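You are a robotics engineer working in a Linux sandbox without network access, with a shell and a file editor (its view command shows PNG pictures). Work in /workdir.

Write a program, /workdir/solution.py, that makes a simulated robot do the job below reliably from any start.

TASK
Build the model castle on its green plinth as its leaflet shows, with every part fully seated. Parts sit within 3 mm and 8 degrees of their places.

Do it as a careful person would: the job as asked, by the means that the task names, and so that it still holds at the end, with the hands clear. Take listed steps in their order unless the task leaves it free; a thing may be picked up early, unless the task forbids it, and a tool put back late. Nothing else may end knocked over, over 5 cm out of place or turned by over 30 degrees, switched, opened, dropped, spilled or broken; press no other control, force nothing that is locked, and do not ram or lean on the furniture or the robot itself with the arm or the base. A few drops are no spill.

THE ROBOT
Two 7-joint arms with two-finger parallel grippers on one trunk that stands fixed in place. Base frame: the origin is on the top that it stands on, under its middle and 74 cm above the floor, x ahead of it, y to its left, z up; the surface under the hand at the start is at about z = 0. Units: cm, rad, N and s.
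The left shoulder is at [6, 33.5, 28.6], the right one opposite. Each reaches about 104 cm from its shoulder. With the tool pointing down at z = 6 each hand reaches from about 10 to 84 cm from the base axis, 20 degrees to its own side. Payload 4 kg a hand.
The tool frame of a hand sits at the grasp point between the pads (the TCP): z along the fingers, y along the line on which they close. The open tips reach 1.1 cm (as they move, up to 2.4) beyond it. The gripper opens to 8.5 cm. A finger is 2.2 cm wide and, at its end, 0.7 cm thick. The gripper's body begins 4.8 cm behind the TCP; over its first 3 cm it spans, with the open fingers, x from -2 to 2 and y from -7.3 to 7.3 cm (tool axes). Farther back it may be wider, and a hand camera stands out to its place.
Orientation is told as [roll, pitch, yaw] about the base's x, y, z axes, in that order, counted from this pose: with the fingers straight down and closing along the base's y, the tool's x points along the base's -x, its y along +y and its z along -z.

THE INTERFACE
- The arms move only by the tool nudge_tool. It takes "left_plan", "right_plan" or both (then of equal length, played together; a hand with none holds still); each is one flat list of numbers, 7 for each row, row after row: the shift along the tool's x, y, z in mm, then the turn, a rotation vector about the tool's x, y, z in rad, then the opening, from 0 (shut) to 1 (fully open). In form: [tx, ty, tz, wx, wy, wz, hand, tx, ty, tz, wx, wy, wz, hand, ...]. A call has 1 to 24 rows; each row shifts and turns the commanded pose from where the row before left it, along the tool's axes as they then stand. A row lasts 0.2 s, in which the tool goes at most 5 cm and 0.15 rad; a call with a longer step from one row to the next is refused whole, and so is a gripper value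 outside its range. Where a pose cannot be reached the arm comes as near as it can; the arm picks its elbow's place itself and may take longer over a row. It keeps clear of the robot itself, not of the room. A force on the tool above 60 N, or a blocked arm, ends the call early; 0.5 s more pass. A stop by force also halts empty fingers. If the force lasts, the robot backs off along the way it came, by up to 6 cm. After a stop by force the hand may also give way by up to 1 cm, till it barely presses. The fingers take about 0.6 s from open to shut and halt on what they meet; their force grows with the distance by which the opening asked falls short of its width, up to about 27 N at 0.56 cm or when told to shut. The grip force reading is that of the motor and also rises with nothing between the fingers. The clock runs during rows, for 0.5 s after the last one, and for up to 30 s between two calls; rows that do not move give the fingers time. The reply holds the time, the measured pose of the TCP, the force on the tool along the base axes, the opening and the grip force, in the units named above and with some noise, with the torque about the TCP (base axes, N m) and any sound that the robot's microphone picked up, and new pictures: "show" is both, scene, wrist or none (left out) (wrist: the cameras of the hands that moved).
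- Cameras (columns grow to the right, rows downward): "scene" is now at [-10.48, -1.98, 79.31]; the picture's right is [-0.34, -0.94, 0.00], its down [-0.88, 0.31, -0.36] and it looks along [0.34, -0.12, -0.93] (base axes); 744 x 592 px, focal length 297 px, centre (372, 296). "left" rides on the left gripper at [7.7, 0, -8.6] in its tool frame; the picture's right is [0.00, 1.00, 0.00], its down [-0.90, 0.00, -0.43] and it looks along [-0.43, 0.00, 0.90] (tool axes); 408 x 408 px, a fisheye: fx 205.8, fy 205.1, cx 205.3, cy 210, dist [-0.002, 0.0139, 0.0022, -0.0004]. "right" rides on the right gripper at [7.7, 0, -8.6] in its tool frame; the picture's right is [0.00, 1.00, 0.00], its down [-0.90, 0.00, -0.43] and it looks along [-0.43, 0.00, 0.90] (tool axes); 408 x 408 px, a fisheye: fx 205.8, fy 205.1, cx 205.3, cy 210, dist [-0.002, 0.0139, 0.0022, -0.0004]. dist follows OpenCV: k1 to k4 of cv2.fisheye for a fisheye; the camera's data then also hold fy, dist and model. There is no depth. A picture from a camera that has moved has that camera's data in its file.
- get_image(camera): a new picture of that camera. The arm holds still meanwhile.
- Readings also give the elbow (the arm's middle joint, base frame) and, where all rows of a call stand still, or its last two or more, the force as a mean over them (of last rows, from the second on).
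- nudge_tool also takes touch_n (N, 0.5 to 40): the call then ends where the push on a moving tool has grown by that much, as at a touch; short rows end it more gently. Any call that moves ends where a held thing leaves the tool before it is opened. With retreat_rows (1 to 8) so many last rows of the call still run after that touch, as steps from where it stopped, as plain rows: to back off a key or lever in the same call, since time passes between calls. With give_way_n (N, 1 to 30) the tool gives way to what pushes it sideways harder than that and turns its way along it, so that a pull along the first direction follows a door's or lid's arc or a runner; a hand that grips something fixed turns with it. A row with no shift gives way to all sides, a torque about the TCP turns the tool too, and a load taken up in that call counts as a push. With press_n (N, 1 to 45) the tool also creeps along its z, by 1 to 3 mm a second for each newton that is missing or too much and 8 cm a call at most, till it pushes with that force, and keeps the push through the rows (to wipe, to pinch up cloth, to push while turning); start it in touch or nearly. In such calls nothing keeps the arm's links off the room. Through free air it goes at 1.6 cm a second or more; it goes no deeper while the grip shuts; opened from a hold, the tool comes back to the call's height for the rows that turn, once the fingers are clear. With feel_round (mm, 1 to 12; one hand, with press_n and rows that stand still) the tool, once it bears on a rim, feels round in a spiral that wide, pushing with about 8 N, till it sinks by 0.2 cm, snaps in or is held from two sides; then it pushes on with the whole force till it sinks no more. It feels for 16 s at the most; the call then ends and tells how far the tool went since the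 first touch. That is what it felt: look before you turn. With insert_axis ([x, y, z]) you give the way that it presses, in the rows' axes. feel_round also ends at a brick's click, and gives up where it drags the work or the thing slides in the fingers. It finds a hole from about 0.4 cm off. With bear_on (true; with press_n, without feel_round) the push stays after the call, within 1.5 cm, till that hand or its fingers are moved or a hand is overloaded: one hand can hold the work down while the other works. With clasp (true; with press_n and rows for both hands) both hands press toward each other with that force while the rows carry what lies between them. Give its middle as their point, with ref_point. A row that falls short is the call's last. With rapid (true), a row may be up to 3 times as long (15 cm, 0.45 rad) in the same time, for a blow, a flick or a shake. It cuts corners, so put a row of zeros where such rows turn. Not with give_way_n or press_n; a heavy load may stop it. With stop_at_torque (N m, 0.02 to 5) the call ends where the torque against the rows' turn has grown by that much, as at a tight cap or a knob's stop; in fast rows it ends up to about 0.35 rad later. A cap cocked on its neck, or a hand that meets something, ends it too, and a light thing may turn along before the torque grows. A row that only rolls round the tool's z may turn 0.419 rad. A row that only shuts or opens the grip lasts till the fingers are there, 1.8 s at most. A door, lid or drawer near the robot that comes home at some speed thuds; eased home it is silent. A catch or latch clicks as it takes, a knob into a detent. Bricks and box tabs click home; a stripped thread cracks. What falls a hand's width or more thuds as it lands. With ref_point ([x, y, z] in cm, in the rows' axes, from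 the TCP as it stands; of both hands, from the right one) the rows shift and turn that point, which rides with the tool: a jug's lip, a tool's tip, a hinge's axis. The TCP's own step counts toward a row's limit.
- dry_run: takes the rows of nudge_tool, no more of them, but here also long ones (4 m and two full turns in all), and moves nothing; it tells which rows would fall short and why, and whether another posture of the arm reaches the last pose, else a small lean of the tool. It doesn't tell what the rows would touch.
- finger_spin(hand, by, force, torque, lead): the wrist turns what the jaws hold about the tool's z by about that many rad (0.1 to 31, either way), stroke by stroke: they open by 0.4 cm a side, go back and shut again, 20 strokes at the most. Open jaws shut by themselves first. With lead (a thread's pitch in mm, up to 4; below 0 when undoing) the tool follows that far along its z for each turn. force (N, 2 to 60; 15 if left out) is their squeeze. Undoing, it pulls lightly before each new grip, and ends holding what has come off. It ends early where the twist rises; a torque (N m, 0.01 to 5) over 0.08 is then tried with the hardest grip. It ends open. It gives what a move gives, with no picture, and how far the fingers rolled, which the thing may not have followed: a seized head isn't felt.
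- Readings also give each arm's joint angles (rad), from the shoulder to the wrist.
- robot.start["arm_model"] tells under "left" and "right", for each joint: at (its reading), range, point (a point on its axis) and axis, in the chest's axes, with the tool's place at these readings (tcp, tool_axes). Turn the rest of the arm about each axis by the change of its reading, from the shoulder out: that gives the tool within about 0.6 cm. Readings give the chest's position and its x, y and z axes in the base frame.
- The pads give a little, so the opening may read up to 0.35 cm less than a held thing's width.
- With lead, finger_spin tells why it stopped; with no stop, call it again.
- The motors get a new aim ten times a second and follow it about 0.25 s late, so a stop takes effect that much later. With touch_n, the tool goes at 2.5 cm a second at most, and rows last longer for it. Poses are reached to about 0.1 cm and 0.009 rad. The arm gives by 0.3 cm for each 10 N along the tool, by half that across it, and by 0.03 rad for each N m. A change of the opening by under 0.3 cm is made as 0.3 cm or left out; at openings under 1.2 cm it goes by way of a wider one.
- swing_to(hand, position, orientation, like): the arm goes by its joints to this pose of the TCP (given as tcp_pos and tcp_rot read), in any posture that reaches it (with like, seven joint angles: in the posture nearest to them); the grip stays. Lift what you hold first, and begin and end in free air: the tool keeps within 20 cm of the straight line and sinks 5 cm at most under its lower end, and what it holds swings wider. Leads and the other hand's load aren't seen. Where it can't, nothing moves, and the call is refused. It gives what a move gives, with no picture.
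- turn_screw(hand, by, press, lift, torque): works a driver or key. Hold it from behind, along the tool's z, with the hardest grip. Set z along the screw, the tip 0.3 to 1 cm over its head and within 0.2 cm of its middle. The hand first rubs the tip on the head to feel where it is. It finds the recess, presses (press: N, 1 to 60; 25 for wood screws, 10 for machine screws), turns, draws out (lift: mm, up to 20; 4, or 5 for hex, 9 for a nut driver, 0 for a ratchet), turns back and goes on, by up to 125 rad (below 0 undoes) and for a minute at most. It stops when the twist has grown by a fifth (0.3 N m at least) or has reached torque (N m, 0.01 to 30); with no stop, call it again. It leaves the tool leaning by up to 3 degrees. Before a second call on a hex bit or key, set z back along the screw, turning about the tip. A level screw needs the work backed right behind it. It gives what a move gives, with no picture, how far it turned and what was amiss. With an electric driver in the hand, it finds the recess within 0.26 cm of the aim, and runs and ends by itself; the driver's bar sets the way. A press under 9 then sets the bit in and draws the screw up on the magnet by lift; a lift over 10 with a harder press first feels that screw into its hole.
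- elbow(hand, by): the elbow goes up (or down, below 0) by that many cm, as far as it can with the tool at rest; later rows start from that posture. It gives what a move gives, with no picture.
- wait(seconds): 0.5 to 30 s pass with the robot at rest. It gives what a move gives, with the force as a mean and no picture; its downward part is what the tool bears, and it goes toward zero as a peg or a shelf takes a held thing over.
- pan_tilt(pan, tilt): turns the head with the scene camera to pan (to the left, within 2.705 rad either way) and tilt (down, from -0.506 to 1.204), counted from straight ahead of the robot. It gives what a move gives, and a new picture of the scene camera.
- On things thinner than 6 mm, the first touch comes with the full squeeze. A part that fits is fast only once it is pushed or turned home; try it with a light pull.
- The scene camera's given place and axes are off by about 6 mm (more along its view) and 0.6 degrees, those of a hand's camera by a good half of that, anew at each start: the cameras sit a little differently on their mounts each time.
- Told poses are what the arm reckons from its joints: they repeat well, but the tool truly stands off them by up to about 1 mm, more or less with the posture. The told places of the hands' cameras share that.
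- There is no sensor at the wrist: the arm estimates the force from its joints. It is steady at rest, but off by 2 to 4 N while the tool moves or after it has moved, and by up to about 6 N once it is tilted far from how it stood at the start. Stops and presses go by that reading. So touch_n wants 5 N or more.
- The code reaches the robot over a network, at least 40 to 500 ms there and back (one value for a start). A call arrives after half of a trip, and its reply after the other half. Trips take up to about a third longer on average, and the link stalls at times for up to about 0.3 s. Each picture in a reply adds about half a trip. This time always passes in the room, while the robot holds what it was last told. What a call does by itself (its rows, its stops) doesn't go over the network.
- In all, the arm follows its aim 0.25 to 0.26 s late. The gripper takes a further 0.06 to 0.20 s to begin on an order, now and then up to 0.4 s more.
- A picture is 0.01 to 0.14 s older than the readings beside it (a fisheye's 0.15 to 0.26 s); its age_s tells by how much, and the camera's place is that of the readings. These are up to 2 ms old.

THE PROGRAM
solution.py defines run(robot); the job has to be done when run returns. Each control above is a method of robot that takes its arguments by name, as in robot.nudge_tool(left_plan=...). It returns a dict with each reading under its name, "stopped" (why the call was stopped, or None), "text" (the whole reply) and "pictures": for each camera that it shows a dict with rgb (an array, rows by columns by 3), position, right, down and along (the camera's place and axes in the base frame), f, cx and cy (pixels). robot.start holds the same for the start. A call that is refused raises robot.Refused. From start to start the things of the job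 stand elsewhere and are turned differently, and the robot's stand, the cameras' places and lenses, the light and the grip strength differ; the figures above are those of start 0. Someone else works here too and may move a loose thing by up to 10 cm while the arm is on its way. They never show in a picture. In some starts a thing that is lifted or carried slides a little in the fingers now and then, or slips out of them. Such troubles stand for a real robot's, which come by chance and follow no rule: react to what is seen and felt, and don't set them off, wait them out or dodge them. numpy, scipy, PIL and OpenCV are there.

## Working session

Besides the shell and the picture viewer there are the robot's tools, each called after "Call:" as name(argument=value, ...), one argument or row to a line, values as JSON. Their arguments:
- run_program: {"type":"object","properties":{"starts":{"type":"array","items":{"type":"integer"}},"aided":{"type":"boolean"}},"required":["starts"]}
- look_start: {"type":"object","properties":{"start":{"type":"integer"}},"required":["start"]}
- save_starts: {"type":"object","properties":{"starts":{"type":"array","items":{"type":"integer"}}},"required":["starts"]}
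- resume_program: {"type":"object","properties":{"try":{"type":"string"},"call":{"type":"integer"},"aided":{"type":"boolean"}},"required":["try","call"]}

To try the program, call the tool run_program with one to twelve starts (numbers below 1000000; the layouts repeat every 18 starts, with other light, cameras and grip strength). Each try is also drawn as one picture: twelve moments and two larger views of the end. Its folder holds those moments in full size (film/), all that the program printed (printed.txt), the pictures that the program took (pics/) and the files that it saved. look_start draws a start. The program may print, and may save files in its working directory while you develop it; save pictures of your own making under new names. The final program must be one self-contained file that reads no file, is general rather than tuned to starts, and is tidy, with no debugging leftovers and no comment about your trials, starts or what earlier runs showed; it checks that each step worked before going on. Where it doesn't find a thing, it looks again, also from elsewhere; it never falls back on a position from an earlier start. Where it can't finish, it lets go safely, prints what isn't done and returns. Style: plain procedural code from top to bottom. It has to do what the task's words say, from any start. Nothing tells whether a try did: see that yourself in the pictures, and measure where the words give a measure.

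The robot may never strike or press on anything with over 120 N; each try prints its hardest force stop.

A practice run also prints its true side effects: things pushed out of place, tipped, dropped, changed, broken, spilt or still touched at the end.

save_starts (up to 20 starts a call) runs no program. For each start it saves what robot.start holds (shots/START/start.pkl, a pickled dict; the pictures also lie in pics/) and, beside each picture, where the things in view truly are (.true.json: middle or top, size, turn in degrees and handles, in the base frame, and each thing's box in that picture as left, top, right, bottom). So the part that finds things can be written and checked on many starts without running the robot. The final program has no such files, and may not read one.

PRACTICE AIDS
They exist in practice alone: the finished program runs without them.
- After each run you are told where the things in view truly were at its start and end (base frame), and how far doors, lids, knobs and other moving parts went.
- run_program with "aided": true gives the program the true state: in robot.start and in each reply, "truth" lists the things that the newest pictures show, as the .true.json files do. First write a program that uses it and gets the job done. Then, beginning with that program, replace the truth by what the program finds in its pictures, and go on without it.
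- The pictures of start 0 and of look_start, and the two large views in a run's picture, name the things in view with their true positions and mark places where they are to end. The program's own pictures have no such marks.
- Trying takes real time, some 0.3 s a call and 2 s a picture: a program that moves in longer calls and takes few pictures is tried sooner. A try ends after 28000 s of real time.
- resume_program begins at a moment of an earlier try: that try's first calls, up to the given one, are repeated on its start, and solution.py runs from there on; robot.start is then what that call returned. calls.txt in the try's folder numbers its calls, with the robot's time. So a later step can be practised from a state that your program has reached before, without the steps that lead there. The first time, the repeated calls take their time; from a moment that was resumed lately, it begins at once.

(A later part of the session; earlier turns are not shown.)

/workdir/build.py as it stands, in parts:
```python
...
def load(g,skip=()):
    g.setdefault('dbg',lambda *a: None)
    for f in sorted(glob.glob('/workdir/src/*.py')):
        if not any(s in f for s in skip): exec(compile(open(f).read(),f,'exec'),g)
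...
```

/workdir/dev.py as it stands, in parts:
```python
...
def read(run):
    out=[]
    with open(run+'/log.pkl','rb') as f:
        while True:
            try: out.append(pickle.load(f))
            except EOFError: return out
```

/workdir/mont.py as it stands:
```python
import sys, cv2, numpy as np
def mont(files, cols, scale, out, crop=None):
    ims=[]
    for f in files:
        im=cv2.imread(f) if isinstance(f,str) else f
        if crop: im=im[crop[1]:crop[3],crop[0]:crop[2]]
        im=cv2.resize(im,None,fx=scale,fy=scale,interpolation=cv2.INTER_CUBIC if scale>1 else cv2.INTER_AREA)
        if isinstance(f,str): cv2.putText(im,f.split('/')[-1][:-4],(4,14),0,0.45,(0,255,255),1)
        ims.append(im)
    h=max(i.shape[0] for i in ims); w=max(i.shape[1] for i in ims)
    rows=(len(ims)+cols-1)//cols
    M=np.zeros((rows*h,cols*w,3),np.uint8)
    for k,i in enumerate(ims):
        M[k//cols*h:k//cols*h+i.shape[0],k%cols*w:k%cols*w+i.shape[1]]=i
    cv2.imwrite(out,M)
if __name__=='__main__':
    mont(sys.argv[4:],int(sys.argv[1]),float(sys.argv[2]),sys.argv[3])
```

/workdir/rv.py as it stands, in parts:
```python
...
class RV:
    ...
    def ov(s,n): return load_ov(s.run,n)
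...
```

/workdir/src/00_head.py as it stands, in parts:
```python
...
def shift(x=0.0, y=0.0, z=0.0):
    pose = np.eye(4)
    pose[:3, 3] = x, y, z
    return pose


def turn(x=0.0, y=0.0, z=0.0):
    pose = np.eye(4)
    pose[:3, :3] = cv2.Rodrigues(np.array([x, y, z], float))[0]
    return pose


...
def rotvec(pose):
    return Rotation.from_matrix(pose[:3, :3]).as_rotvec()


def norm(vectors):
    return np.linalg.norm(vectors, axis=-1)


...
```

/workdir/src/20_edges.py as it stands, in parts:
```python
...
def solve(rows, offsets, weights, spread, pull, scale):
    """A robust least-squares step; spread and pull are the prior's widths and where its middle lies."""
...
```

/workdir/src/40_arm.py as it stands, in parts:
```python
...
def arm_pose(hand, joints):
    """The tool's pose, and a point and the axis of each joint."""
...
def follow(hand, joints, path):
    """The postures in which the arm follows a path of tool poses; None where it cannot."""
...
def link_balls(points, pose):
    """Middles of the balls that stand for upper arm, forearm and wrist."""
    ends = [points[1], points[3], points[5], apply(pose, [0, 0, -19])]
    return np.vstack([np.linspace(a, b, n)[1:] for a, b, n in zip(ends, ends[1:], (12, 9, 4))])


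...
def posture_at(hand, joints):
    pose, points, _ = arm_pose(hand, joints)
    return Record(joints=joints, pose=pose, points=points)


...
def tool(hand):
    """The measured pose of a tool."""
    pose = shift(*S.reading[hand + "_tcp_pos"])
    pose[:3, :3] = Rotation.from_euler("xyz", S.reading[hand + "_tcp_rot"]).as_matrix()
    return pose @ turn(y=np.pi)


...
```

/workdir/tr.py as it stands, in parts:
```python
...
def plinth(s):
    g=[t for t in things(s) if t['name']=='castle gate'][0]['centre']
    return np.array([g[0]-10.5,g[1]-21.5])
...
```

View /workdir/v/a.png

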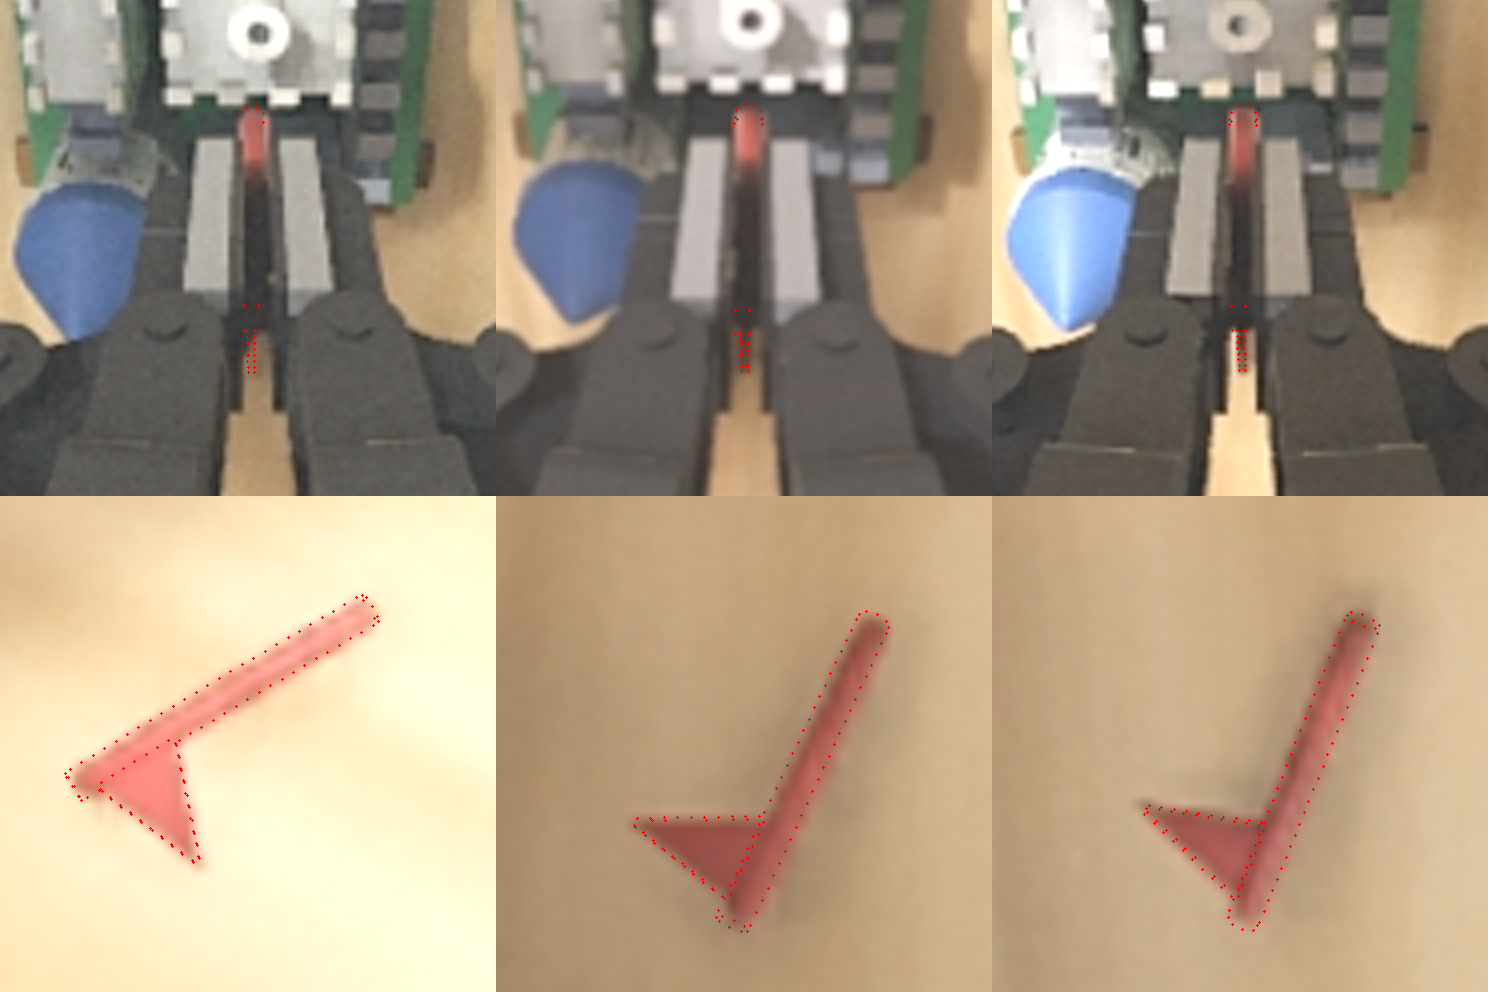

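```bash
cd /workdir && F="elbow\|plinth\|base \|recheck"; awk '/STEP 7/,/STEP 9/' runs/021_start38/dbg.txt | grep -v "$F" | cut -c1-135 | sed 's/^\( *[0-9]*\) *[0-9]* |/\1/'; echo; awk '/STEP 13/,/STEP 14/' runs/021_start38/dbg.txt | grep -v "$F\|hold " | cut -c1-135| sed 's/^\( *[0-9]*\) *[0-9]* |/\1/'
```

```text
 224 STEP 7 tower foot
 230 inspected tower foot 3 0.74 0.51 [-0.011 0.009 -0.027] T[-0.04 0.02 0.00] yaw+0 tilt 0/0
 230 pick left place 4.40 0.33 0.60 0.00 0.00
 234 before grip 0.51 0.78 [-0.053 -0.059 0.001] T[-0.10 -0.04 0.00] yaw+0 tilt 0/0 <ov32>
 237 closed 0.05 False 4.32 4.40 (0.20 1.20 1.50)
 238 action place
 240 TROUBLE the tower foot has slipped out of the left hand
 250 seat 6 4 0.49 0.50 0.10 0.12 0.60 0 T[-0.03 0.10 -0.03] yaw-1 tilt 0/0 <ov33>
 250 seat 3 4 0.45 0.45 0.03 0.07 0.50 0 T[-0.05 -0.05 0.01] yaw+0 tilt 0/0 <ov34>
 250 seat 2 4 0.50 0.52 0.11 0.13 0.51 0 T[-0.05 -0.03 0.02] yaw+0 tilt 0/0 <ov35>
 250 seat 1 4 0.45 0.46 0.08 0.10 0.50 0 T[-0.11 0.06 0.02] yaw-1 tilt 0/0 <ov36>
 250 seat 0 4 0.42 0.44 0.05 0.11 0.43 0 T[-0.08 0.06 0.01] yaw+0 tilt 0/0 <ov37>
 263 search 1 ((tower foot 0.75 [36.96 17.08 3.05] T[0.06 -0.02 -0.05] yaw+0 tilt 0/0))
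 269 inspected tower foot 3 0.74 0.52 [-0.018 0.021 0.046] T[0.04 0.00 0.00] yaw+0 tilt 0/0
 269 pick left place 4.40 0.33 0.60 0.00 0.00
 272 before grip 0.49 0.66 [0.022 0.052 0.001] T[0.06 0.05 0.00] yaw+0 tilt 0/0 <ov38>
 275 closed 0.05 False 4.32 4.40 (0.90 0.20 0.50)
 276 action place
 279 hold tower foot 0.52 0.62 0.76 [0.045 0.007 -0.006] T[-0.02 0.01 0.06] yaw+0 tilt 0/0 <ov39>
 282 hold tower foot 0.47 0.57 1.33 [-0.012 0.028 -0.005] T[0.00 0.07 -0.02] yaw+0 tilt 0/0 <ov40>
 284 touch 0 [0.017 0.012 0.006] (0.40 0.90 0.50) True T[0.03 0.02 0.01] yaw+0 tilt 0/1
 287 seat 7 1 0.49 0.54 0.25 0.46 0.55 0 T[0.03 0.02 0.01] yaw+0 tilt 0/0 <ov41>
 287 STEP 8 tower foot
 296 inspected tower foot 3 0.74 0.52 [-0.07 -0.02 -0.14] T[-0.06 0.02 -0.06] yaw+0 tilt 17/18
 296 pick left place 4.40 0.33 0.60 0.00 0.29
 299 before grip 0.52 0.62 [-0.028 -0.005 0.001] T[-0.09 0.01 -0.06] yaw+0 tilt 17/18 <ov42>
 302 closed 0.06 False 4.40 4.40 (-0.20 1.10 1.10)
 303 action place
 306 hold tower foot 0.21 0.42 11.10 [-0.055 0.025 -0.002] T[-0.96 -0.74 2.68] yaw+0 tilt 0/7 <ov43>
 309 SLID 0.33 1.66 T[-1.00 -0.85 2.71] yaw+0 tilt 0/7 T[-0.76 -0.67 1.39] yaw+0 tilt 6/7 <ov44>
 312 TROUBLE the tower foot has slid in the left hand
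 312 action place
 314 hold tower foot 0.38 0.42 5.88 [0.007 -0.007 0.001] T[-0.66 -0.58 1.61] yaw+0 tilt 0/14 <ov45>
 317 TROUBLE the tower foot does not go in
 317 action place
 319 hold tower foot 0.37 0.42 5.67 [0.016 -0.015 0.001] T[-0.58 -0.63 1.51] yaw+0 tilt 0/13 <ov46>
 321 SLID 0.42 0.99 T[-0.61 -0.63 1.50] yaw+0 tilt 0/13 T[-0.35 -0.35 0.74] yaw+0 tilt 3/13 <ov47>
 322 TROUBLE the tower foot has slid in the left hand
 322 action place
 324 hold tower foot 0.45 0.57 2.43 [0.08 0.01 0.01] T[-0.43 -0.34 0.81] yaw+0 tilt 0/11 <ov48>
 326 SLID 0.50 1.14 T[-0.39 -0.31 0.80] yaw+0 tilt 0/11 T[-0.12 0.02 0.22] yaw+0 tilt 10/11 <ov49>
 327 TROUBLE the tower foot has slid in the left hand
 327 action place
 329 hold tower foot 0.60 0.61 0.14 [0.029 0.042 -0.001] T[-0.12 -0.04 0.11] yaw+0 tilt 0/2 <ov50>
 332 measured 0.57 0.14 T[-0.10 -0.05 0.14] yaw+0 tilt 0/2 T[-0.05 0.01 0.02] yaw+0 tilt 0/2 <ov51>
 336 hold tower foot 0.57 0.62 0.33 [-0.06 0.00 -0.00] T[-0.02 0.02 0.15] yaw+0 tilt 0/2 <ov52>
 338 touch 0 [0.06 -0.07 0.16] (1.00 -0.90 0.40) True T[-0.06 -0.03 0.02] yaw+0 tilt 0/1
 340 TROUBLE the tower foot has slipped out of the left hand
 360 seat 7 6 0.45 0.46 0.11 0.19 0.65 0 T[0.09 0.04 0.00] yaw+0 tilt 0/0 <ov53>
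 360 seat 6 6 0.23 0.26 0.32 0.54 0.50 0 T[-1.25 0.00 0.07] yaw+0 tilt 0/13 <ov54>
 360 seat 3 6 0.44 0.44 0.03 0.08 0.59 0 T[0.04 -0.03 0.01] yaw+0 tilt 0/0 <ov55>
 360 seat 2 6 0.47 0.48 0.10 0.14 0.47 0 T[0.04 -0.01 0.01] yaw+0 tilt 0/0 <ov56>
 360 seat 1 6 0.42 0.42 0.04 0.07 0.48 0 T[0.08 -0.03 0.01] yaw-1 tilt 0/0 <ov57>
 360 seat 0 6 0.41 0.43 0.14 0.15 0.49 0 T[0.09 0.07 0.01] yaw+0 tilt 0/0 <ov58>
 361 swing left [1.41 0.21 1.04 1.87 -0.20 1.17 0.25]
 378 search 1 ((tower foot 0.67 [27.09 -6.44 4.42] T[0.09 -0.04 0.02] yaw+0 tilt 0/0))
 385 inspected tower foot 3 0.66 0.47 [-0.017 0.027 -0.021] T[0.07 -0.01 0.00] yaw+0 tilt 0/0
 385 pick left place 4.40 0.33 0.35 0.00 0.00
 389 before grip 0.48 0.57 [-0.09 -0.01 0.00] T[-0.02 -0.02 0.00] yaw+0 tilt 0/0 <ov59>
 392 closed 0.08 False 4.32 4.40 (-0.30 1.50 0.50)
 393 action place
 396 hold tower foot 0.48 0.56 0.67 [0.005 0.028 -0.004] T[0.03 0.04 0.02] yaw+0 tilt 0/0 <ov60>
 399 hold tower foot 0.42 0.56 1.23 [0.012 0.020 -0.003] T[-0.01 0.07 -0.02] yaw+0 tilt 0/0 <ov61>
 401 touch 0 [-0.040 0.015 0.006] (-1.20 1.60 1.00) True T[-0.01 0.01 0.01] yaw+0 tilt 0/1
 404 seat 8 1 0.48 0.53 0.18 0.42 0.57 0 T[-0.01 0.01 0.01] yaw+0 tilt 0/0 <ov62>
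 404 STEP 9 turret

 513 STEP 13 battlement
 525 inspected battlement 3 0.50 0.31 [-0.43 -0.07 0.08] T[-0.16 -0.25 -0.09] yaw-9 tilt 23/19
 525 pick right place 4.60 0.24 0.60 0.00 0.40
 529 before grip 0.29 0.65 [-0.08 0.10 0.00] T[-0.24 -0.16 -0.09] yaw-7 tilt 23/19 <ov79>
 532 closed 0.09 False 4.61 4.60 (1.10 3.20 1.70)
 533 action place
 540 SLID 0.47 0.42 T[-0.19 -0.03 -0.02] yaw+0 tilt 0/2 T[0.14 0.04 0.05] yaw+0 tilt 3/2 <ov81>
 547 touch 0 [-0.02 -0.00 0.71] (1.70 0.70 1.30) True T[0.12 0.04 -0.64] yaw+0 tilt 0/0
 548 pressed 0.62 (2.50 0.30 12.90) T[-0.08 0.04 -0.64] yaw+0 tilt 0/0
 550 TROUBLE the battlement does not go in
 550 action place
 556 measured 0.50 0.23 T[0.10 0.04 0.19] yaw+0 tilt 0/0 T[0.16 0.04 -0.03] yaw+0 tilt 0/0 <ov84>
 563 touch 0 [-0.05 0.06 0.87] (1.50 1.00 1.30) True T[-0.03 -0.02 -0.64] yaw+0 tilt 0/1
 564 pressed 0.78 (3.30 -0.60 10.60) T[-0.23 -0.02 -0.54] yaw+0 tilt 0/1
 566 TROUBLE the battlement does not go in
 566 action aside
 580 inspected battlement 3 0.62 0.37 [-0.17 -0.05 -0.00] T[0.01 -0.09 -0.05] yaw+0 tilt 0/0
 580 pick left place 4.60 0.24 0.60 0.00 0.00
 585 before grip 0.25 0.53 [0.11 0.19 0.00] T[1.72 -4.79 -0.05] yaw+1 tilt 0/0 <ov86>
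 588 closed 0.08 False 0.00 4.60 (-0.30 0.80 0.00)
 616 search 1 ((battlement 0.60 [30.10 33.47 2.13] T[-0.00 -0.03 -0.17] yaw+0 tilt 3/0))
 626 inspected battlement 3 0.62 0.37 [0.11 -0.03 0.12] T[0.10 -0.05 -0.05] yaw+0 tilt 0/0
 626 pick right place 4.60 0.24 0.60 0.00 0.00
 629 before grip 0.43 0.76 [0.039 0.058 0.001] T[0.14 0.00 -0.05] yaw+0 tilt 0/0 <ov87>
 632 closed 0.09 False 4.61 4.60 (2.20 1.40 -0.40)
 633 action place
 641 touch 0 [-0.02 0.02 0.56] (1.30 0.50 0.50) True T[0.09 0.01 -0.63] yaw+0 tilt 0/1
 642 pressed 0.50 (2.10 -0.60 12.00) T[-0.01 0.01 -0.53] yaw+0 tilt 0/1
 644 TROUBLE the battlement does not go in
 644 action place
 651 measured 0.49 0.17 T[0.20 -0.00 -0.03] yaw+0 tilt 0/1 T[0.12 0.07 0.06] yaw+0 tilt 0/1 <ov91>
 658 touch 0 [0.00 0.11 0.57] (2.10 -0.10 0.70) True T[0.10 0.07 -0.63] yaw+0 tilt 0/1
 659 pressed 0.49 (5.30 -1.90 10.60) T[-0.10 -0.03 -0.53] yaw+0 tilt 0/1
 661 TROUBLE the battlement does not go in
 661 action set down
 673 inspected battlement 3 0.67 0.43 [-0.08 -0.05 0.00] T[0.19 0.02 -0.05] yaw+0 tilt 0/0
 673 pick right place 4.60 0.24 0.60 0.00 0.00
 676 before grip 0.45 0.81 [0.027 0.001 0.001] T[0.22 0.02 -0.05] yaw-0 tilt 0/0 <ov93>
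 679 closed 0.05 False 4.61 4.60 (2.60 1.40 1.10)
 680 action place
 687 touch 0 [-0.08 0.06 -0.01] (1.10 1.30 0.50) True T[0.09 -0.02 -0.02] yaw+0 tilt 0/0
 690 seat 13 1 0.43 0.45 0.14 0.14 0.69 0 T[0.09 -0.02 -0.02] yaw+0 tilt 0/0 <ov96>
 690 STEP 14 flag
```

```bash
cd /workdir && F="plinth\|base \|recheck\|hold \|seat "; p(){ awk "/STEP $2 /,/STEP $3 /" runs/021_start$1/dbg.txt | grep -v "$F" | cut -c1-${4:-125} | sed 's/^\( *[0-9]*\) *[0-9]* |/\1/'; echo; }; p 43 9 10; p 39 10 11; p 46 3 4;  p 39 2 3
```

```text
 334 STEP 9 turret
 334 elbow right [0.70 0.60 -0.66 1.96 0.52 0.76 2.25]
 337 elbow right [0.69 0.82 -0.47 1.61 -0.26 1.15 2.77]
 342 inspected turret 3 0.67 0.53 [0.04 0.02 -0.09] T[0.00 0.07 0.00] yaw+0 tilt 180/180
 342 pick right hand over 4.40 0.43 0.60 2.36 0.79
 345 swing right [1.32 0.19 0.92 1.87 -0.17 1.16 0.20]
 348 before grip 0.47 0.51 [0.04 0.06 0.00] T[0.04 0.13 0.00] yaw+0 tilt 180/180 <ov47>
 351 closed 0.10 False 4.32 4.40 (-1.30 -0.30 2.00)
 352 action hand over
 353 TROUBLE the right hand did not get there: stopped in row 21 (right hand): the arm was blocked (upper arm on somet
 353 action hand over
 353 elbow right [-0.61 0.47 -0.80 2.23 -0.94 0.98 1.82]
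 356 TROUBLE the right hand did not get there: stopped in row 11 (right hand): the arm was blocked (upper arm on somet
 356 action hand over
 356 elbow right [-0.53 0.56 -0.61 2.25 -1.02 0.94 2.04]
 363 SLID 0.50 0.26 T[0.01 -0.04 0.12] yaw+0 tilt 70/70 T[-0.09 0.08 -0.05] yaw+0 tilt 69/70 <ov48>
 363 offered T[-0.10 0.09 -0.05] yaw+0 tilt 69/70 <ov49>
 366 closed 0.04 False 4.93 5.00 (3.60 -0.70 -1.60)
 369 action set down
 369 elbow left [-0.19 0.70 -0.65 2.25 -1.50 0.78 -2.61]
 383 inspected turret 3 0.78 0.55 [0.024 -0.007 -0.041] T[-0.09 0.08 0.00] yaw+0 tilt 0/0
 383 pick left place 5.00 0.67 0.60 0.26 0.26
 384 elbow left [-0.47 0.62 1.07 2.12 -0.89 1.35 -2.06]
 387 swing left [-0.17 0.25 -0.88 1.83 0.21 1.16 -0.24]
 388 TROUBLE the left hand did not get there: no way
 395 inspected turret 3 0.73 0.50 [0.027 0.000 0.000] T[-0.06 0.08 0.00] yaw+0 tilt 0/0
 395 pick left place 5.00 0.67 0.60 0.26 0.26
 396 elbow left [-0.24 0.53 1.14 2.15 -0.84 1.24 -1.75]
 399 before grip 0.54 0.65 [-0.009 0.026 0.003] T[-0.07 0.11 0.00] yaw+0 tilt 0/0 <ov50>
 402 closed 0.03 False 4.93 5.00 (0.70 -0.90 0.80)
 403 action place
 411 touch 0 [-0.05 0.07 0.01] (1.10 0.70 0.90) True T[-0.02 -0.06 0.04] yaw+0 tilt 0/1
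 414 STEP 10 turret

 382 STEP 10 turret
 384 elbow right [0.42 0.86 -0.80 1.88 -0.33 0.28 1.48]
 387 inspected turret 2 0.73 0.50 [0.05 -0.04 -0.15] T[-0.07 -0.03 -0.06] yaw+0 tilt 13/14
 387 pick right place 5.00 0.67 0.60 0.26 0.13
 391 before grip 0.43 0.57 [-0.14 -0.05 0.00] T[-0.21 -0.08 -0.05] yaw+0 tilt 13/14 <ov55>
 393 closed 2.20 False 6.65 5.00 (1.40 -0.50 1.70)
 396 elbow right [1.72 0.82 0.61 1.29 -0.54 1.06 -1.58]
 400 elbow right [0.85 0.71 -0.61 1.55 0.25 0.66 2.27]
 403 inspected turret 2 0.68 0.46 [0.10 0.10 -0.01] T[-0.11 0.02 -0.06] yaw+0 tilt 13/14
 403 pick right place 5.00 0.67 0.60 0.26 0.09
 406 before grip 0.46 0.56 [-0.08 -0.05 0.00] T[-0.19 -0.04 -0.06] yaw+0 tilt 13/14 <ov56>
 407 TROUBLE the right hand did not get there: out of reach
 408 elbow right [1.74 0.91 0.74 1.19 -0.66 1.20 -1.31]
 415 inspected turret 2 0.68 0.46 [0.08 0.03 0.01] T[-0.11 -0.01 -0.05] yaw+0 tilt 13/14
 415 pick right place 5.00 0.67 0.60 0.26 0.19
 419 before grip 0.49 0.56 [-0.027 -0.056 0.002] T[-0.14 -0.06 -0.05] yaw+0 tilt 13/14 <ov57>
 421 closed 3.52 False 6.65 5.00 (0.70 0.40 1.60)
 424 elbow right [1.78 0.79 0.63 1.40 -0.54 0.93 -1.85]
 431 inspected turret 2 0.69 0.47 [0.013 0.058 -0.003] T[-0.12 -0.00 -0.06] yaw+0 tilt 13/14
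 431 pick right place 5.00 0.81 0.60 0.26 0.03
 434 before grip 0.50 0.57 [-0.060 -0.006 0.003] T[-0.18 -0.01 -0.05] yaw+0 tilt 13/14 <ov58>
 437 closed 0.07 False 4.92 5.00 (0.30 0.70 1.80)
 438 action place
 438 elbow right [1.64 1.01 0.58 1.06 -0.56 1.22 -1.04]
 446 touch 0 [-0.002 0.048 0.011] (0.60 -1.60 2.80) True T[-0.15 0.05 0.02] yaw+0 tilt 0/0
 457 STEP 11 roof

 199 STEP 3 keep
 203 elbow left [0.75 1.01 -0.64 1.31 -0.20 0.70 1.14]
 206 inspected keep 2 0.72 0.54 [0.023 -0.014 -0.046] T[0.07 -0.01 0.00] yaw-0 tilt 90/90
 206 pick left hand over 4.00 0.30 0.60 2.09 0.52
 209 before grip 0.49 0.65 [-0.035 0.017 0.001] T[0.04 0.00 0.00] yaw-0 tilt 90/90 <ov13>
 212 closed 0.11 False 3.99 4.00 (1.20 0.00 0.30)
 213 action hand over
 213 TROUBLE the left hand did not get there: no way
 214 action hand over
 214 TROUBLE the left hand did not get there: no way
 215 action hand over
 216 swing left [1.30 1.04 0.27 0.58 -0.75 1.49 -1.65]
 220 elbow right [0.80 -0.30 0.38 1.21 0.30 1.74 -0.29]
 222 swing right [0.41 0.15 -0.16 1.84 0.03 1.14 -0.04]
 226 measured 0.58 0.23 T[-0.00 0.04 0.02] yaw-34 tilt 75/75 T[0.12 -0.02 0.01] yaw-34 tilt 75/75 <ov14>
 226 offered T[0.10 0.05 -0.00] yaw-33 tilt 76/75 <ov15>
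 229 closed 0.03 False 3.99 4.00 (2.60 -2.90 -1.20)
 233 action place
 233 elbow right [0.02 1.06 -0.69 1.46 -0.63 1.36 2.66]
 241 touch 0 [0.01 -0.02 0.07] (0.90 -1.30 -0.20) True T[0.12 0.07 0.04] yaw+0 tilt 0/1
 244 STEP 4 gate

  73 STEP 2 long wall
  73 elbow left [0.52 0.76 -0.77 1.68 0.64 0.96 1.61]
  83 inspected long wall 3 0.72 0.52 [0.002 -0.005 -0.048] T[-0.06 0.11 0.00] yaw-0 tilt 90/90
  83 pick right hand over 4.60 1.21 0.15 1.57 0.00
  84 elbow right [1.25 0.94 0.58 1.38 0.17 1.22 -1.93]
  87 before grip 0.58 0.78 [0.09 -0.10 0.00] T[0.02 0.00 0.00] yaw-0 tilt 90/90 <ov11>
  90 closed 0.09 False 4.60 4.60 (-0.20 -0.70 2.20)
  91 action hand over
  91 elbow right [-0.15 0.74 -0.61 1.73 0.54 0.84 0.86]
  95 elbow left [0.65 -0.29 0.31 1.22 0.24 1.72 -0.23]
  99 measured 0.56 0.16 T[-0.02 0.08 0.09] yaw-0 tilt 45/45 T[-0.06 0.16 0.02] yaw+0 tilt 45/45 <ov12>
  99 offered T[-0.05 0.15 0.04] yaw+0 tilt 46/45 <ov13>
 102 closed 0.09 False 1.20 1.20 (0.10 0.70 -1.10)
 106 action place
 113 touch 0 [0.11 0.04 0.44] (-0.40 0.10 -1.30) True T[-0.11 0.18 -0.26] yaw+0 tilt 0/2
 114 pressed 0.40 (-3.40 2.30 14.30) T[-0.11 0.28 -0.26] yaw+0 tilt 0/2
 116 TROUBLE the long wall does not go in
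 117 action place
 117 elbow left [1.42 0.54 0.89 1.79 -0.47 1.05 -1.92]
 122 measured 0.53 0.25 T[-0.08 0.11 0.15] yaw-0 tilt 0/2 T[-0.09 0.10 0.07] yaw+0 tilt 2/2 <ov17>
 128 touch 0 [-0.01 0.00 0.10] (0.30 1.50 2.00) True T[-0.07 0.06 0.04] yaw-0 tilt 0/0
 131 STEP 3 keep
```

```bash
cd /workdir && cat > t7.py <<'E'
from rv import *
np.set_printoptions(precision=2,suppress=True,linewidth=200)
R=RV('021_start43'); R.ov(47)
def toolof(r,h): S.reading=r; return tool(h)
for n in (353,356):
    name,kw,r=R.L[n]; r0=R.R[n-1]; q=np.array(r0['right_joint angles']); P=toolof(r0,'right'); path=[]
    for row in np.array(kw['right_plan']).reshape(-1,7): P=P@shift(*row[:3]/10)@turn(*row[3:6]); path.append(P)
    F=follow('right',q,path); t=toolof(R.R[n],'right'); k=np.argmin([norm(p[:3,3]-t[:3,3])+10*norm(rotvec(inv(p)@t)) for p in path])
    print(n,len(path),k,'real',np.array(r['right_joint angles']),r['right_elbow'],'pred',F[k].joints if F else None,F[k].points[3] if F else None,[ (k_,v) for k_,v in r.items() if 'hardest' in k_],t[:3,3])
    print('   pred elbow y',np.array([f.points[3,1] for f in F]).round(0) if F else None, 'model elbow',arm_pose('right',np.array(r['right_joint angles']))[1][3])
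print(S.plinth[:3,3])
R=RV('021_start39')
for n in (392,393,407,420,421):
    name,kw,r=R.L[n]; print(n,np.array(r['right_joint angles']),np.array(r['right_tcp_pos']),r['stopped'],[ (k_,v) for k_,v in r.items() if 'reach' in k_])
E
python3 t7.py | cut -c1-330
```

```text
353 22 18 real [-0.61  0.47 -0.8   2.23 -0.94  0.98  1.82] [21.0, -44.41, 66.2] pred [-0.27  0.39 -0.31  2.24 -1.07  1.2   2.01] [ 21.14 -37.84  67.53] [('hardest press of base, trunk or arm so far', '37 N')] [29.65 -6.55 26.92]
   pred elbow y [ -1.  -2.  -3.  -4.  -5.  -9. -13. -16. -20. -23. -26. -29. -30. -32. -33. -34. -35. -36. -38. -40. -41. -41.] model elbow [ 21.   -44.41  66.2 ]
356 11 9 real [-0.53  0.56 -0.61  2.25 -1.02  0.94  2.04] [24.48, -44.61, 64.52] pred [-0.12  0.48 -0.03  2.28 -1.15  1.21  2.22] [ 25.35 -35.8   65.84] [('hardest press of base, trunk or arm so far', '53 N')] [32.46 -8.43 22.67]
   pred elbow y [-31. -32. -32. -32. -32. -33. -33. -34. -35. -36. -37.] model elbow [ 24.54 -44.6   64.53]
[25.46 11.55  2.23]
392 [ 1.71  0.92  0.58  1.31 -0.6   0.95 -1.54] [15.44 28.35  7.76] None []
393 [ 1.7   0.95  0.57  1.31 -0.61  0.92 -1.54] [15.42 28.68  5.95] None [('right hand out of reach, approached as far as the arm can', "row 5 (row 5: the arm would meet the robot's body; short by 0.4 cm and 0.0 rad)")]
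407 [ 1.72  0.97  0.7   1.22 -0.69  1.11 -1.29] [15.62 28.63  8.56] None [('right hand out of reach, approached as far as the arm can', "row 1 (row 1: the arm would meet the robot's body; short by 0.9 cm and 0.0 rad)")]
420 [ 1.74  0.88  0.58  1.41 -0.59  0.83 -1.79] [15.34 28.1   7.62] None []
421 [ 1.74  0.89  0.58  1.41 -0.6   0.82 -1.78] [15.35 28.23  7.21] None [('right hand out of reach, approached as far as the arm can', "row 2 (row 2: the arm would meet the robot's body; short by 0.4 cm and 0.0 rad)")]
```

```bash
cd /workdir && cat > t7.py <<'E'
from rv import *
np.set_printoptions(precision=2,suppress=True,linewidth=200)
def toolof(r,h): S.reading=r; return tool(h)
rows=[]
for run in sys.argv[1:]:
    R=RV(run)
    for n,(name,kw,r) in enumerate(R.L):
        if name!='nudge_tool' or 'refused' in r or r['stopped'] and 'block' not in r['stopped']: continue
        for h in HANDS:
            if h+'_plan' not in kw or len(kw[h+'_plan'])<21: continue
            r0=R.R[n-1]; q=np.array(r0[h+'_joint angles']); P=toolof(r0,h); path=[]
            for row in np.array(kw[h+'_plan']).reshape(-1,7): P=P@shift(*row[:3]/10)@turn(*row[3:6]); path.append(P)
            t=toolof(R.R[n],h); k=np.argmin([norm(p[:3,3]-t[:3,3])+10*norm(rotvec(inv(p)@t)) for p in path])
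            F=follow(h,q,path[:k+1])
            if not F: continue
            real=np.array(r[h+'_joint angles']); e=arm_pose(h,real)[1][3]-F[-1].points[3]
            o=OTHER[h]; op=posture_at(o,np.array(r0[o+'_joint angles'])); T=cKDTree(link_balls(op.points,op.pose))
            gap=min(T.query(link_balls(f.points,f.pose))[0].min() for f in F)
            rows.append((norm(e),run[-2:],n,h[0],k+1,q,F[-1].joints,real,e,gap,np.array([f.joints for f in F])))
d=np.array([r[0] for r in rows]); print(len(d),np.percentile(d,[50,75,90,95,99]))
for r in sorted(rows,key=lambda r:-r[0])[:16]: print('%.1f'%r[0],*r[1:5],'from',r[5],'pred',r[6],'dq',(r[7]-r[6])[[0,2,4,6]],'gap%.0f'%r[9])
pickle.dump(rows,open('cache/drift.pkl','wb'))
E
python3 t7.py 021_start43 021_start39 021_start46 021_start45 020_start44 | cut -c1-230
```

```text
1310 [0.21 0.39 0.87 1.96 6.6 ]
29.1 39 76 r 12 from [ 0.19 -0.25  0.09  1.2   0.07  1.71 -0.07] pred [ 0.45  0.43  0.91  2.41 -1.46  0.95  2.58] dq [ 1.6   1.15  1.03 -0.93] gap60
19.3 46 314 l 24 from [ 0.64 -0.28  0.31  1.2   0.23  1.73 -0.22] pred [-0.39  0.51 -0.23  2.38 -1.68  0.52  2.87] dq [-0.57 -0.87  0.63 -0.57] gap52
16.9 39 538 r 24 from [ 1.06  0.35 -0.25  2.26  0.84  0.92 -1.92] pred [-0.22  0.04 -0.31  2.31 -0.41  0.62  2.37] dq [-0.94 -1.28  0.87 -0.94] gap43
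10.3 46 350 l 24 from [ 0.69 -0.29  0.33  1.21  0.26  1.73 -0.25] pred [-0.33  0.51  0.39  2.39 -1.01  1.    2.61] dq [-0.5  -0.66  0.17 -0.24] gap52
9.5 39 46 r 9 from [ 0.5   0.15 -0.07  1.85  0.02  1.14 -0.02] pred [-0.55  0.46 -0.02  2.27 -0.44  0.57  2.4 ] dq [-0.44 -0.59  0.56 -0.59] gap56
9.4 43 575 r 12 from [ 1.92  0.33  0.24  2.13  0.83  0.71 -0.71] pred [-0.14  0.62 -1.02  2.01 -0.08  0.55  2.55] dq [-0.11 -0.31  0.56 -0.53] gap33
8.9 43 356 r 10 from [ 0.55  0.15 -0.    1.85  0.    1.14  0.01] pred [-0.12  0.48 -0.03  2.28 -1.15  1.21  2.22] dq [-0.41 -0.57  0.13 -0.18] gap55
8.5 45 577 l 18 from [ 0.45 -0.27  0.23  1.21  0.16  1.71 -0.15] pred [ 0.18  1.    0.43  1.76 -0.87  1.91  2.83] dq [-0.24 -0.38  0.11 -0.19] gap21
8.4 46 152 r 15 from [ 0.61  0.23  0.51  2.22  0.08  0.98 -0.13] pred [ 1.4   0.51  0.21  2.43  0.54  0.84 -2.71] dq [ 0.35  0.49 -0.24  0.35] gap42
7.9 39 281 l 5 from [-0.41  0.11 -0.68  2.1  -0.12  0.84  1.4 ] pred [-1.17  0.61 -0.6   2.25 -0.6   0.63  2.76] dq [-0.21 -0.33  0.39 -0.4 ] gap68
7.3 39 214 r 7 from [-0.15  0.54  0.56  2.37 -0.93  1.12  2.5 ] pred [ 0.95  0.49  0.66  1.86 -0.23  1.22  0.84] dq [ 0.23  0.38 -0.17  0.22] gap52
6.7 46 276 r 7 from [ 0.14  0.33  0.78  2.25 -0.61  1.09  1.01] pred [ 1.31  0.4   0.66  2.15  0.17  0.96 -0.72] dq [ 0.25  0.37 -0.19  0.25] gap50
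6.7 43 353 r 19 from [ 1.21  1.02 -0.29  1.27 -0.12  1.57 -0.49] pred [-0.27  0.39 -0.31  2.24 -1.07  1.2   2.01] dq [-0.34 -0.49  0.13 -0.19] gap16
6.6 45 256 l 15 from [-0.09  0.41 -0.16  1.89 -0.04  1.14 -0.06] pred [-1.49  0.67 -0.78  2.33 -0.42  0.59  2.76] dq [-0.14 -0.25  0.35 -0.4 ] gap68
6.4 39 458 r 23 from [ 1.86  0.69  0.15  1.75  0.64  1.21 -2.65] pred [ 0.74 -0.3   0.35  1.21  0.28  1.74 -0.27] dq [-0.56 -0.26 -0.21  0.2 ] gap26
6.4 39 212 r 13 from [ 0.13 -0.25  0.07  1.2   0.05  1.7  -0.05] pred [ 0.07  0.63  0.88  2.37 -0.97  1.29  2.61] dq [-0.22 -0.32  0.04 -0.11] gap64
```

```bash
cd /workdir && cat > t7.py <<'E'
from rv import *
np.set_printoptions(precision=2,suppress=True,linewidth=200)
def toolof(r,h): S.reading=r; return tool(h)
data=[]; still=[]
for run in sys.argv[1:]:
    R=RV(run)
    for n,(name,kw,r) in enumerate(R.L):
        if name!='nudge_tool' or 'refused' in r or r['stopped'] or any('reach' in k for k in r): continue
        for h in HANDS:
            if h+'_plan' not in kw: continue
            r0=R.R[n-1]; q=np.array(r0[h+'_joint angles']); P=toolof(r0,h); path=[]; real=np.array(r[h+'_joint angles']); rows=np.array(kw[h+'_plan']).reshape(-1,7)
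            for row in rows: P=P@shift(*row[:3]/10)@turn(*row[3:6]); path.append(P)
            if abs(rows[:,:6]).sum()<1 and 'press_n' not in kw:
                still.append((abs(real-q).max(),q,real-q)); continue
            if len(rows)>=3 and len(kw)==1: data.append((h,S.arm_model,S.chest,q,path,real,r['time']-r0['time']))
for s in sorted(still,key=lambda s:-s[0])[:4]: print(s[1],s[2])
print('near limit still',[(s[1][[3,6]],round(s[0],3)) for s in still if abs(s[1][6])>2.6 or s[1][3]>2.4][:8])
pickle.dump(data,open('cache/drift.pkl','wb')); print(len(data))
E
python3 t7.py 021_start43 021_start39 021_start46 021_start45 020_start44 021_start41 021_start38| cut -c1-430
```

```text
[ 2.74 -0.24  2.05  1.88  0.23  1.15 -0.21] [ 0.02 -0.01  0.01 -0.01  0.01  0.01 -0.02]
[ 0.99  0.33  0.44  2.12 -0.53  0.86 -0.98] [-0.01  0.   -0.01  0.   -0.01  0.01  0.02]
[ 0.42  0.2  -0.63  2.33  0.39  0.89 -2.64] [ 0.01  0.    0.   -0.    0.01  0.01 -0.02]
[ 1.13  0.86 -0.4   1.11  0.32  1.23  0.58] [ 0.01  0.01  0.01 -0.02  0.    0.02 -0.  ]
near limit still [(array([2.44, 2.07]), np.float64(0.001)), (array([ 2.29, -2.72]), np.float64(0.0)), (array([ 1.06, -2.91]), np.float64(0.01)), (array([2.24, 2.95]), np.float64(0.002)), (array([ 2.25, -2.61]), np.float64(0.004)), (array([ 1.7 , -2.79]), np.float64(0.002)), (array([ 2.42, -0.48]), np.float64(0.002)), (array([ 2.33, -2.64]), np.float64(0.022))]
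1578
```

```bash
cd /workdir && cat > t10.py <<'E'
import pickle,numpy as np,sys
from scipy.spatial.transform import Rotation as Ro
from scipy.optimize import minimize
np.set_printoptions(precision=3,suppress=True,linewidth=200)
D=pickle.load(open('cache/drift.pkl','rb'))
AX=np.array([d[1][d[0]]['axis'] for d in D]); PT=np.array([d[1][d[0]]['point'] for d in D]); AT=np.array([d[1][d[0]]['at'] for d in D])
TA=np.array([d[1][d[0]]['tool_axes'].T for d in D]); TC=np.array([d[1][d[0]]['tcp'] for d in D]); CH=np.array([d[2] for d in D])
Q0=np.array([d[3] for d in D]); QR=np.array([d[5] for d in D]); N=np.array([len(d[4]) for d in D])
G=np.array([d[4]+[d[4][-1]]*(24-len(d[4])) for d in D]); lo,hi=D[0][1]['left']['range'].T
def fk(q,I):
    R=np.tile(np.eye(3),(len(q),1,1)); p=CH[I].copy(); P=[];A=[]
    for j in range(7):
        P.append(np.einsum('nij,nj->ni',R,PT[I,j])+p); A.append(np.einsum('nij,nj->ni',R,AX[I,j]))
        R=R@Ro.from_rotvec(AX[I,j]*(q[:,j]-AT[I,j])[:,None]).as_matrix(); p=P[-1]-np.einsum('nij,nj->ni',R,PT[I,j])
    return R@TA[I],np.einsum('nij,nj->ni',R,TC[I])+p,np.stack(P,1),np.stack(A,1)
def sim(model,x,sel):
    q=Q0.copy()
    for k in range(24):
        I=sel[N[sel]>k]
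        if not len(I): break
        for share in (.5,1,1):
            R,p,P,A=fk(q[I],I); e=np.c_[(G[I,k,:3,3]-p)/30,Ro.from_matrix(G[I,k,:3,:3]@R.transpose(0,2,1)).as_rotvec()]*share
            J=np.concatenate([np.cross(A,p[:,None]-P)/30,A],2).transpose(0,2,1)
            def ls(Wi): JW=J*Wi[:,None]; return np.einsum('nji,nj->ni',JW,np.linalg.solve(JW@J.transpose(0,2,1)+1e-4*np.eye(6),e[...,None])[...,0])
            qq=q[I]; dq=ls(np.ones_like(qq)); s=np.sign(qq-(lo+hi)/2); dist=np.minimum(hi-qq,qq-lo).clip(.01); tow=dq*s>0
            if model=='chan': dq=ls(1/(1+tow*x[0]*abs((hi-lo)**2*(2*qq-hi-lo)/(4*((hi-lo-dist)*dist)**2))))
            if model=='marg': dq=ls(1/(1+tow*x[0]*np.maximum(1-dist/x[1],0)**x[2]))
            if model=='margall': dq=ls(1/(1+x[0]*np.maximum(1-dist/x[1],0)**x[2]))
            if model=='rel': dq=ls(1/(1+tow*x[0]*np.maximum(1-dist/(hi-lo)*6/x[1],0)**x[2]))
            if model in('null','nullrel','nullc'):
                n=np.linalg.svd(J)[2][:,-1]; d=dist/(hi-lo)*6 if model=='nullrel' else dist; g=-s*np.maximum(1-d/x[1],0)**x[2]
                dq=dq+n*(n*g).sum(1,keepdims=True)*x[0]*(np.linalg.norm(dq,axis=1,keepdims=True) if model!='nullc' else .05)
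            q[I]=qq+dq
    return np.linalg.norm(fk(q[sel],sel)[2][:,3]-fk(QR[sel],sel)[2][:,3],axis=1)
al=np.arange(len(D)); e0=sim('none',0,al); sel=np.unique(np.r_[np.argsort(-e0)[:130],al[::12]])
print('none',np.percentile(e0,[50,90,95,99,100]),np.sqrt(e0[sel]).mean())
for m in sys.argv[1:]:
    r=minimize(lambda x:np.sqrt(sim(m,np.exp(x),sel)).mean(),np.log([1.] if m=='chan' else [2 if 'null' in m else 8,.8,1.5]),method='Nelder-Mead',options=dict(maxfev=110,initial_simplex=None if m=='chan' else np.log([2 if 'null' in m else 8,.8,1.5])+np.vstack([np.zeros(3),np.eye(3)*.5])))
    print(m,np.exp(r.x),round(r.fun,3),np.percentile(sim(m,np.exp(r.x),al),[50,90,95,99,100]),flush=True)
E
(python3 t10.py chan marg margall rel > /tmp/a.txt 2>&1 & python3 t10.py null nullrel nullc > /tmp/b.txt 2>&1; wait); cat /tmp/a.txt /tmp/b.txt
```

```text
none [ 0.214  0.932  2.072  6.61  20.139] 1.1601083773747751
chan [0.067] 1.132 [ 0.222  0.949  2.089  6.253 19.633]
marg [3.945 0.824 2.709] 1.141 [ 0.224  0.914  2.09   6.443 19.999]
margall [1.779 0.24  9.214] 1.158 [ 0.214  0.932  2.072  6.61  20.139]
rel [2.643 0.842 1.808] 1.137 [ 0.221  0.955  2.074  6.389 20.044]
none [ 0.214  0.932  2.072  6.61  20.139] 1.1601083773747751
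null [0.961 1.558 5.086] 1.133 [ 0.241  1.042  2.066  5.736 19.622]
nullrel [0.169 1.732 1.369] 1.134 [ 0.243  0.948  2.04   6.101 19.815]
nullc [0.727 1.368 3.732] 1.135 [ 0.249  1.012  2.068  5.867 19.908]
```

```bash
cd /workdir && python3 - <<'E'
s=open('t10.py').read()
s=s.replace("            q[I]=qq+dq\n","""            if model=='const': dq=ls(np.ones_like(qq)/[1,1,x[0],1,x[1],1,x[2]])
            if model=='lp':
                for _ in range(3): dq=.5*dq+.5*ls(1/(1+(abs(dq)/share/(x[1]/5))**(2*x[2])*x[0]/8))
            q[I]=qq+dq
""")
s=s.replace("for m in sys.argv[1:]:","""if not sys.argv[1:]:
    T=np.array([d[6] for d in D]); ratio=(T-.55)/N/.2; pred=Q0.copy()
    for a,b in ((0,1.05),(1.05,1.2),(1.2,1.5),(1.5,2),(2,3),(3,20)):
        k=(ratio>a)&(ratio<=b)&(N>6); print('slow',a,b,k.sum(),np.percentile(e0[k],[50,90,100]) if k.any() else '')
    for j in (3,5,6,4):
        m=np.maximum(abs(QR[:,j]),abs(Q0[:,j])) if j!=5 else np.minimum(abs(QR[:,j]),abs(Q0[:,j])); E=np.percentile(m,[0,10,30,50,70,80,90,95,100])
        print('q%d'%(j+1),' '.join('%.2f:%.1f/%.1f'%(b,*np.percentile(e0[(m>=a)&(m<=b)],[50,95])) for a,b in zip(E,E[1:])))
for m in sys.argv[1:]:""")
open('t10.py','w').write(s)
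E
(python3 t10.py const > /tmp/a.txt 2>&1; python3 t10.py >> /tmp/a.txt 2>&1 ) & python3 t10.py lp > /tmp/b.txt 2>&1; wait; cat /tmp/a.txt /tmp/b.txt
```

```text
none [ 0.214  0.932  2.072  6.61  20.139] 1.1601083773747751
const [1.913 2.048 1.819] 1.072 [ 0.541  2.06   2.747  6.657 27.539]
none [ 0.214  0.932  2.072  6.61  20.139] 1.1601083773747751
slow 0 1.05 133 [0.288 0.806 3.501]
slow 1.05 1.2 569 [0.211 0.581 5.155]
slow 1.2 1.5 256 [ 0.285  1.984 20.139]
slow 1.5 2 111 [0.361 4.531 9.19 ]
slow 2 3 25 [0.243 0.722 6.537]
slow 3 20 16 [ 0.244  2.014 10.56 ]
q4 1.54:0.2/0.4 1.85:0.2/0.8 2.05:0.2/0.9 2.23:0.2/1.8 2.32:0.2/3.3 2.38:0.3/6.2 2.41:0.2/4.1 2.45:0.2/3.9
q6 0.46:0.2/2.7 0.67:0.2/2.4 0.82:0.2/1.6 1.04:0.2/3.3 1.15:0.2/1.2 1.32:0.2/1.2 1.48:0.2/0.9 1.89:0.3/1.0
q7 0.63:0.2/0.9 1.51:0.2/1.8 1.96:0.2/2.1 2.35:0.2/3.3 2.53:0.2/4.1 2.75:0.2/1.5 2.86:0.2/0.9 3.06:0.3/2.0
q5 0.14:0.2/1.2 0.29:0.2/1.0 0.44:0.2/1.5 0.62:0.2/2.0 0.75:0.2/3.2 0.90:0.3/4.9 1.03:0.2/5.1 1.75:0.3/4.1
none [ 0.214  0.932  2.072  6.61  20.139] 1.1601083773747751
lp [3.743 0.797 3.764] 0.907 [ 0.236  0.916  1.601  4.13  27.074]
```

```bash
cd /workdir && python3 - <<'E'
s=open('t10.py').read()
s=s.replace("    for k in range(24):\n","    global MX; MX=np.zeros((len(q),7))\n    for k in range(24):\n        q_=q.copy()\n").replace("            q[I]=qq+dq\n","            q[I]=qq+dq\n        MX=np.maximum(MX,abs(q-q_))\n")
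s=s[:s.index("if not sys.argv[1:]")]+"""
m=MX.max(1); E=[0,.1,.14,.16,.18,.2,.22,.24,.26,.3,.35,.4,.5,2]
for a,b in zip(E,E[1:]):
    k=(m>a)&(m<=b); print(a,b,k.sum(),np.percentile(e0[k],[50,90,100]) if k.any() else '')
for i in np.argsort(-e0*(m<.24))[:6]: print(round(e0[i],1),MX[i],Q0[i],QR[i])
"""
open('t11.py','w').write(s)
E
python3 t11.py
```

```text
none [ 0.214  0.932  2.072  6.61  20.139] 1.1601083773747751
0 0.1 504 [0.147 0.42  2.726]
0.1 0.14 559 [0.223 0.496 2.226]
0.14 0.16 125 [0.224 0.551 1.408]
0.16 0.18 97 [0.208 0.505 0.931]
0.18 0.2 70 [0.234 0.88  1.951]
0.2 0.22 52 [0.43  2.146 6.324]
0.22 0.24 23 [1.833 5.291 8.445]
0.24 0.26 28 [1.483 3.694 6.24 ]
0.26 0.3 33 [0.719 4.84  6.537]
0.3 0.35 37 [1.426 6.391 9.19 ]
0.35 0.4 15 [2.503 4.993 5.351]
0.4 0.5 16 [ 5.477  9.986 16.942]
0.5 2 19 [ 1.109  6.239 20.139]
8.4 [0.078 0.099 0.039 0.059 0.054 0.13  0.233] [ 0.611  0.225  0.513  2.22   0.084  0.981 -0.126] [ 1.745  0.588  0.7    2.438  0.3    0.731 -2.36 ]
7.9 [0.066 0.108 0.085 0.061 0.087 0.041 0.223] [ 0.45  -0.267  0.23   1.208  0.161  1.707 -0.148] [-0.056  0.972  0.047  1.738 -0.761  1.719  2.632]
6.3 [0.109 0.07  0.054 0.049 0.046 0.058 0.212] [-0.086  0.41  -0.162  1.885 -0.038  1.14  -0.058] [-1.63   0.798 -1.033  2.327 -0.068  0.539  2.365]
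5.3 [0.026 0.119 0.012 0.231 0.012 0.222 0.009] [ 0.737  0.967  0.243  1.031 -0.208  1.74  -2.023] [ 1.091  0.529  0.627  2.042 -0.483  0.712 -1.73 ]
5.2 [0.034 0.21  0.083 0.14  0.098 0.042 0.227] [-0.543 -0.265 -0.269  1.194 -0.201  1.719  0.187] [-0.593  0.895 -0.138  2.328 -0.86   1.162  2.279]
4.0 [0.097 0.034 0.054 0.023 0.048 0.026 0.22 ] [-1.335  0.581 -0.55   2.339 -0.627  0.681  2.995] [ 0.838  0.361  0.745  2.26  -0.452  0.642 -1.203]
```

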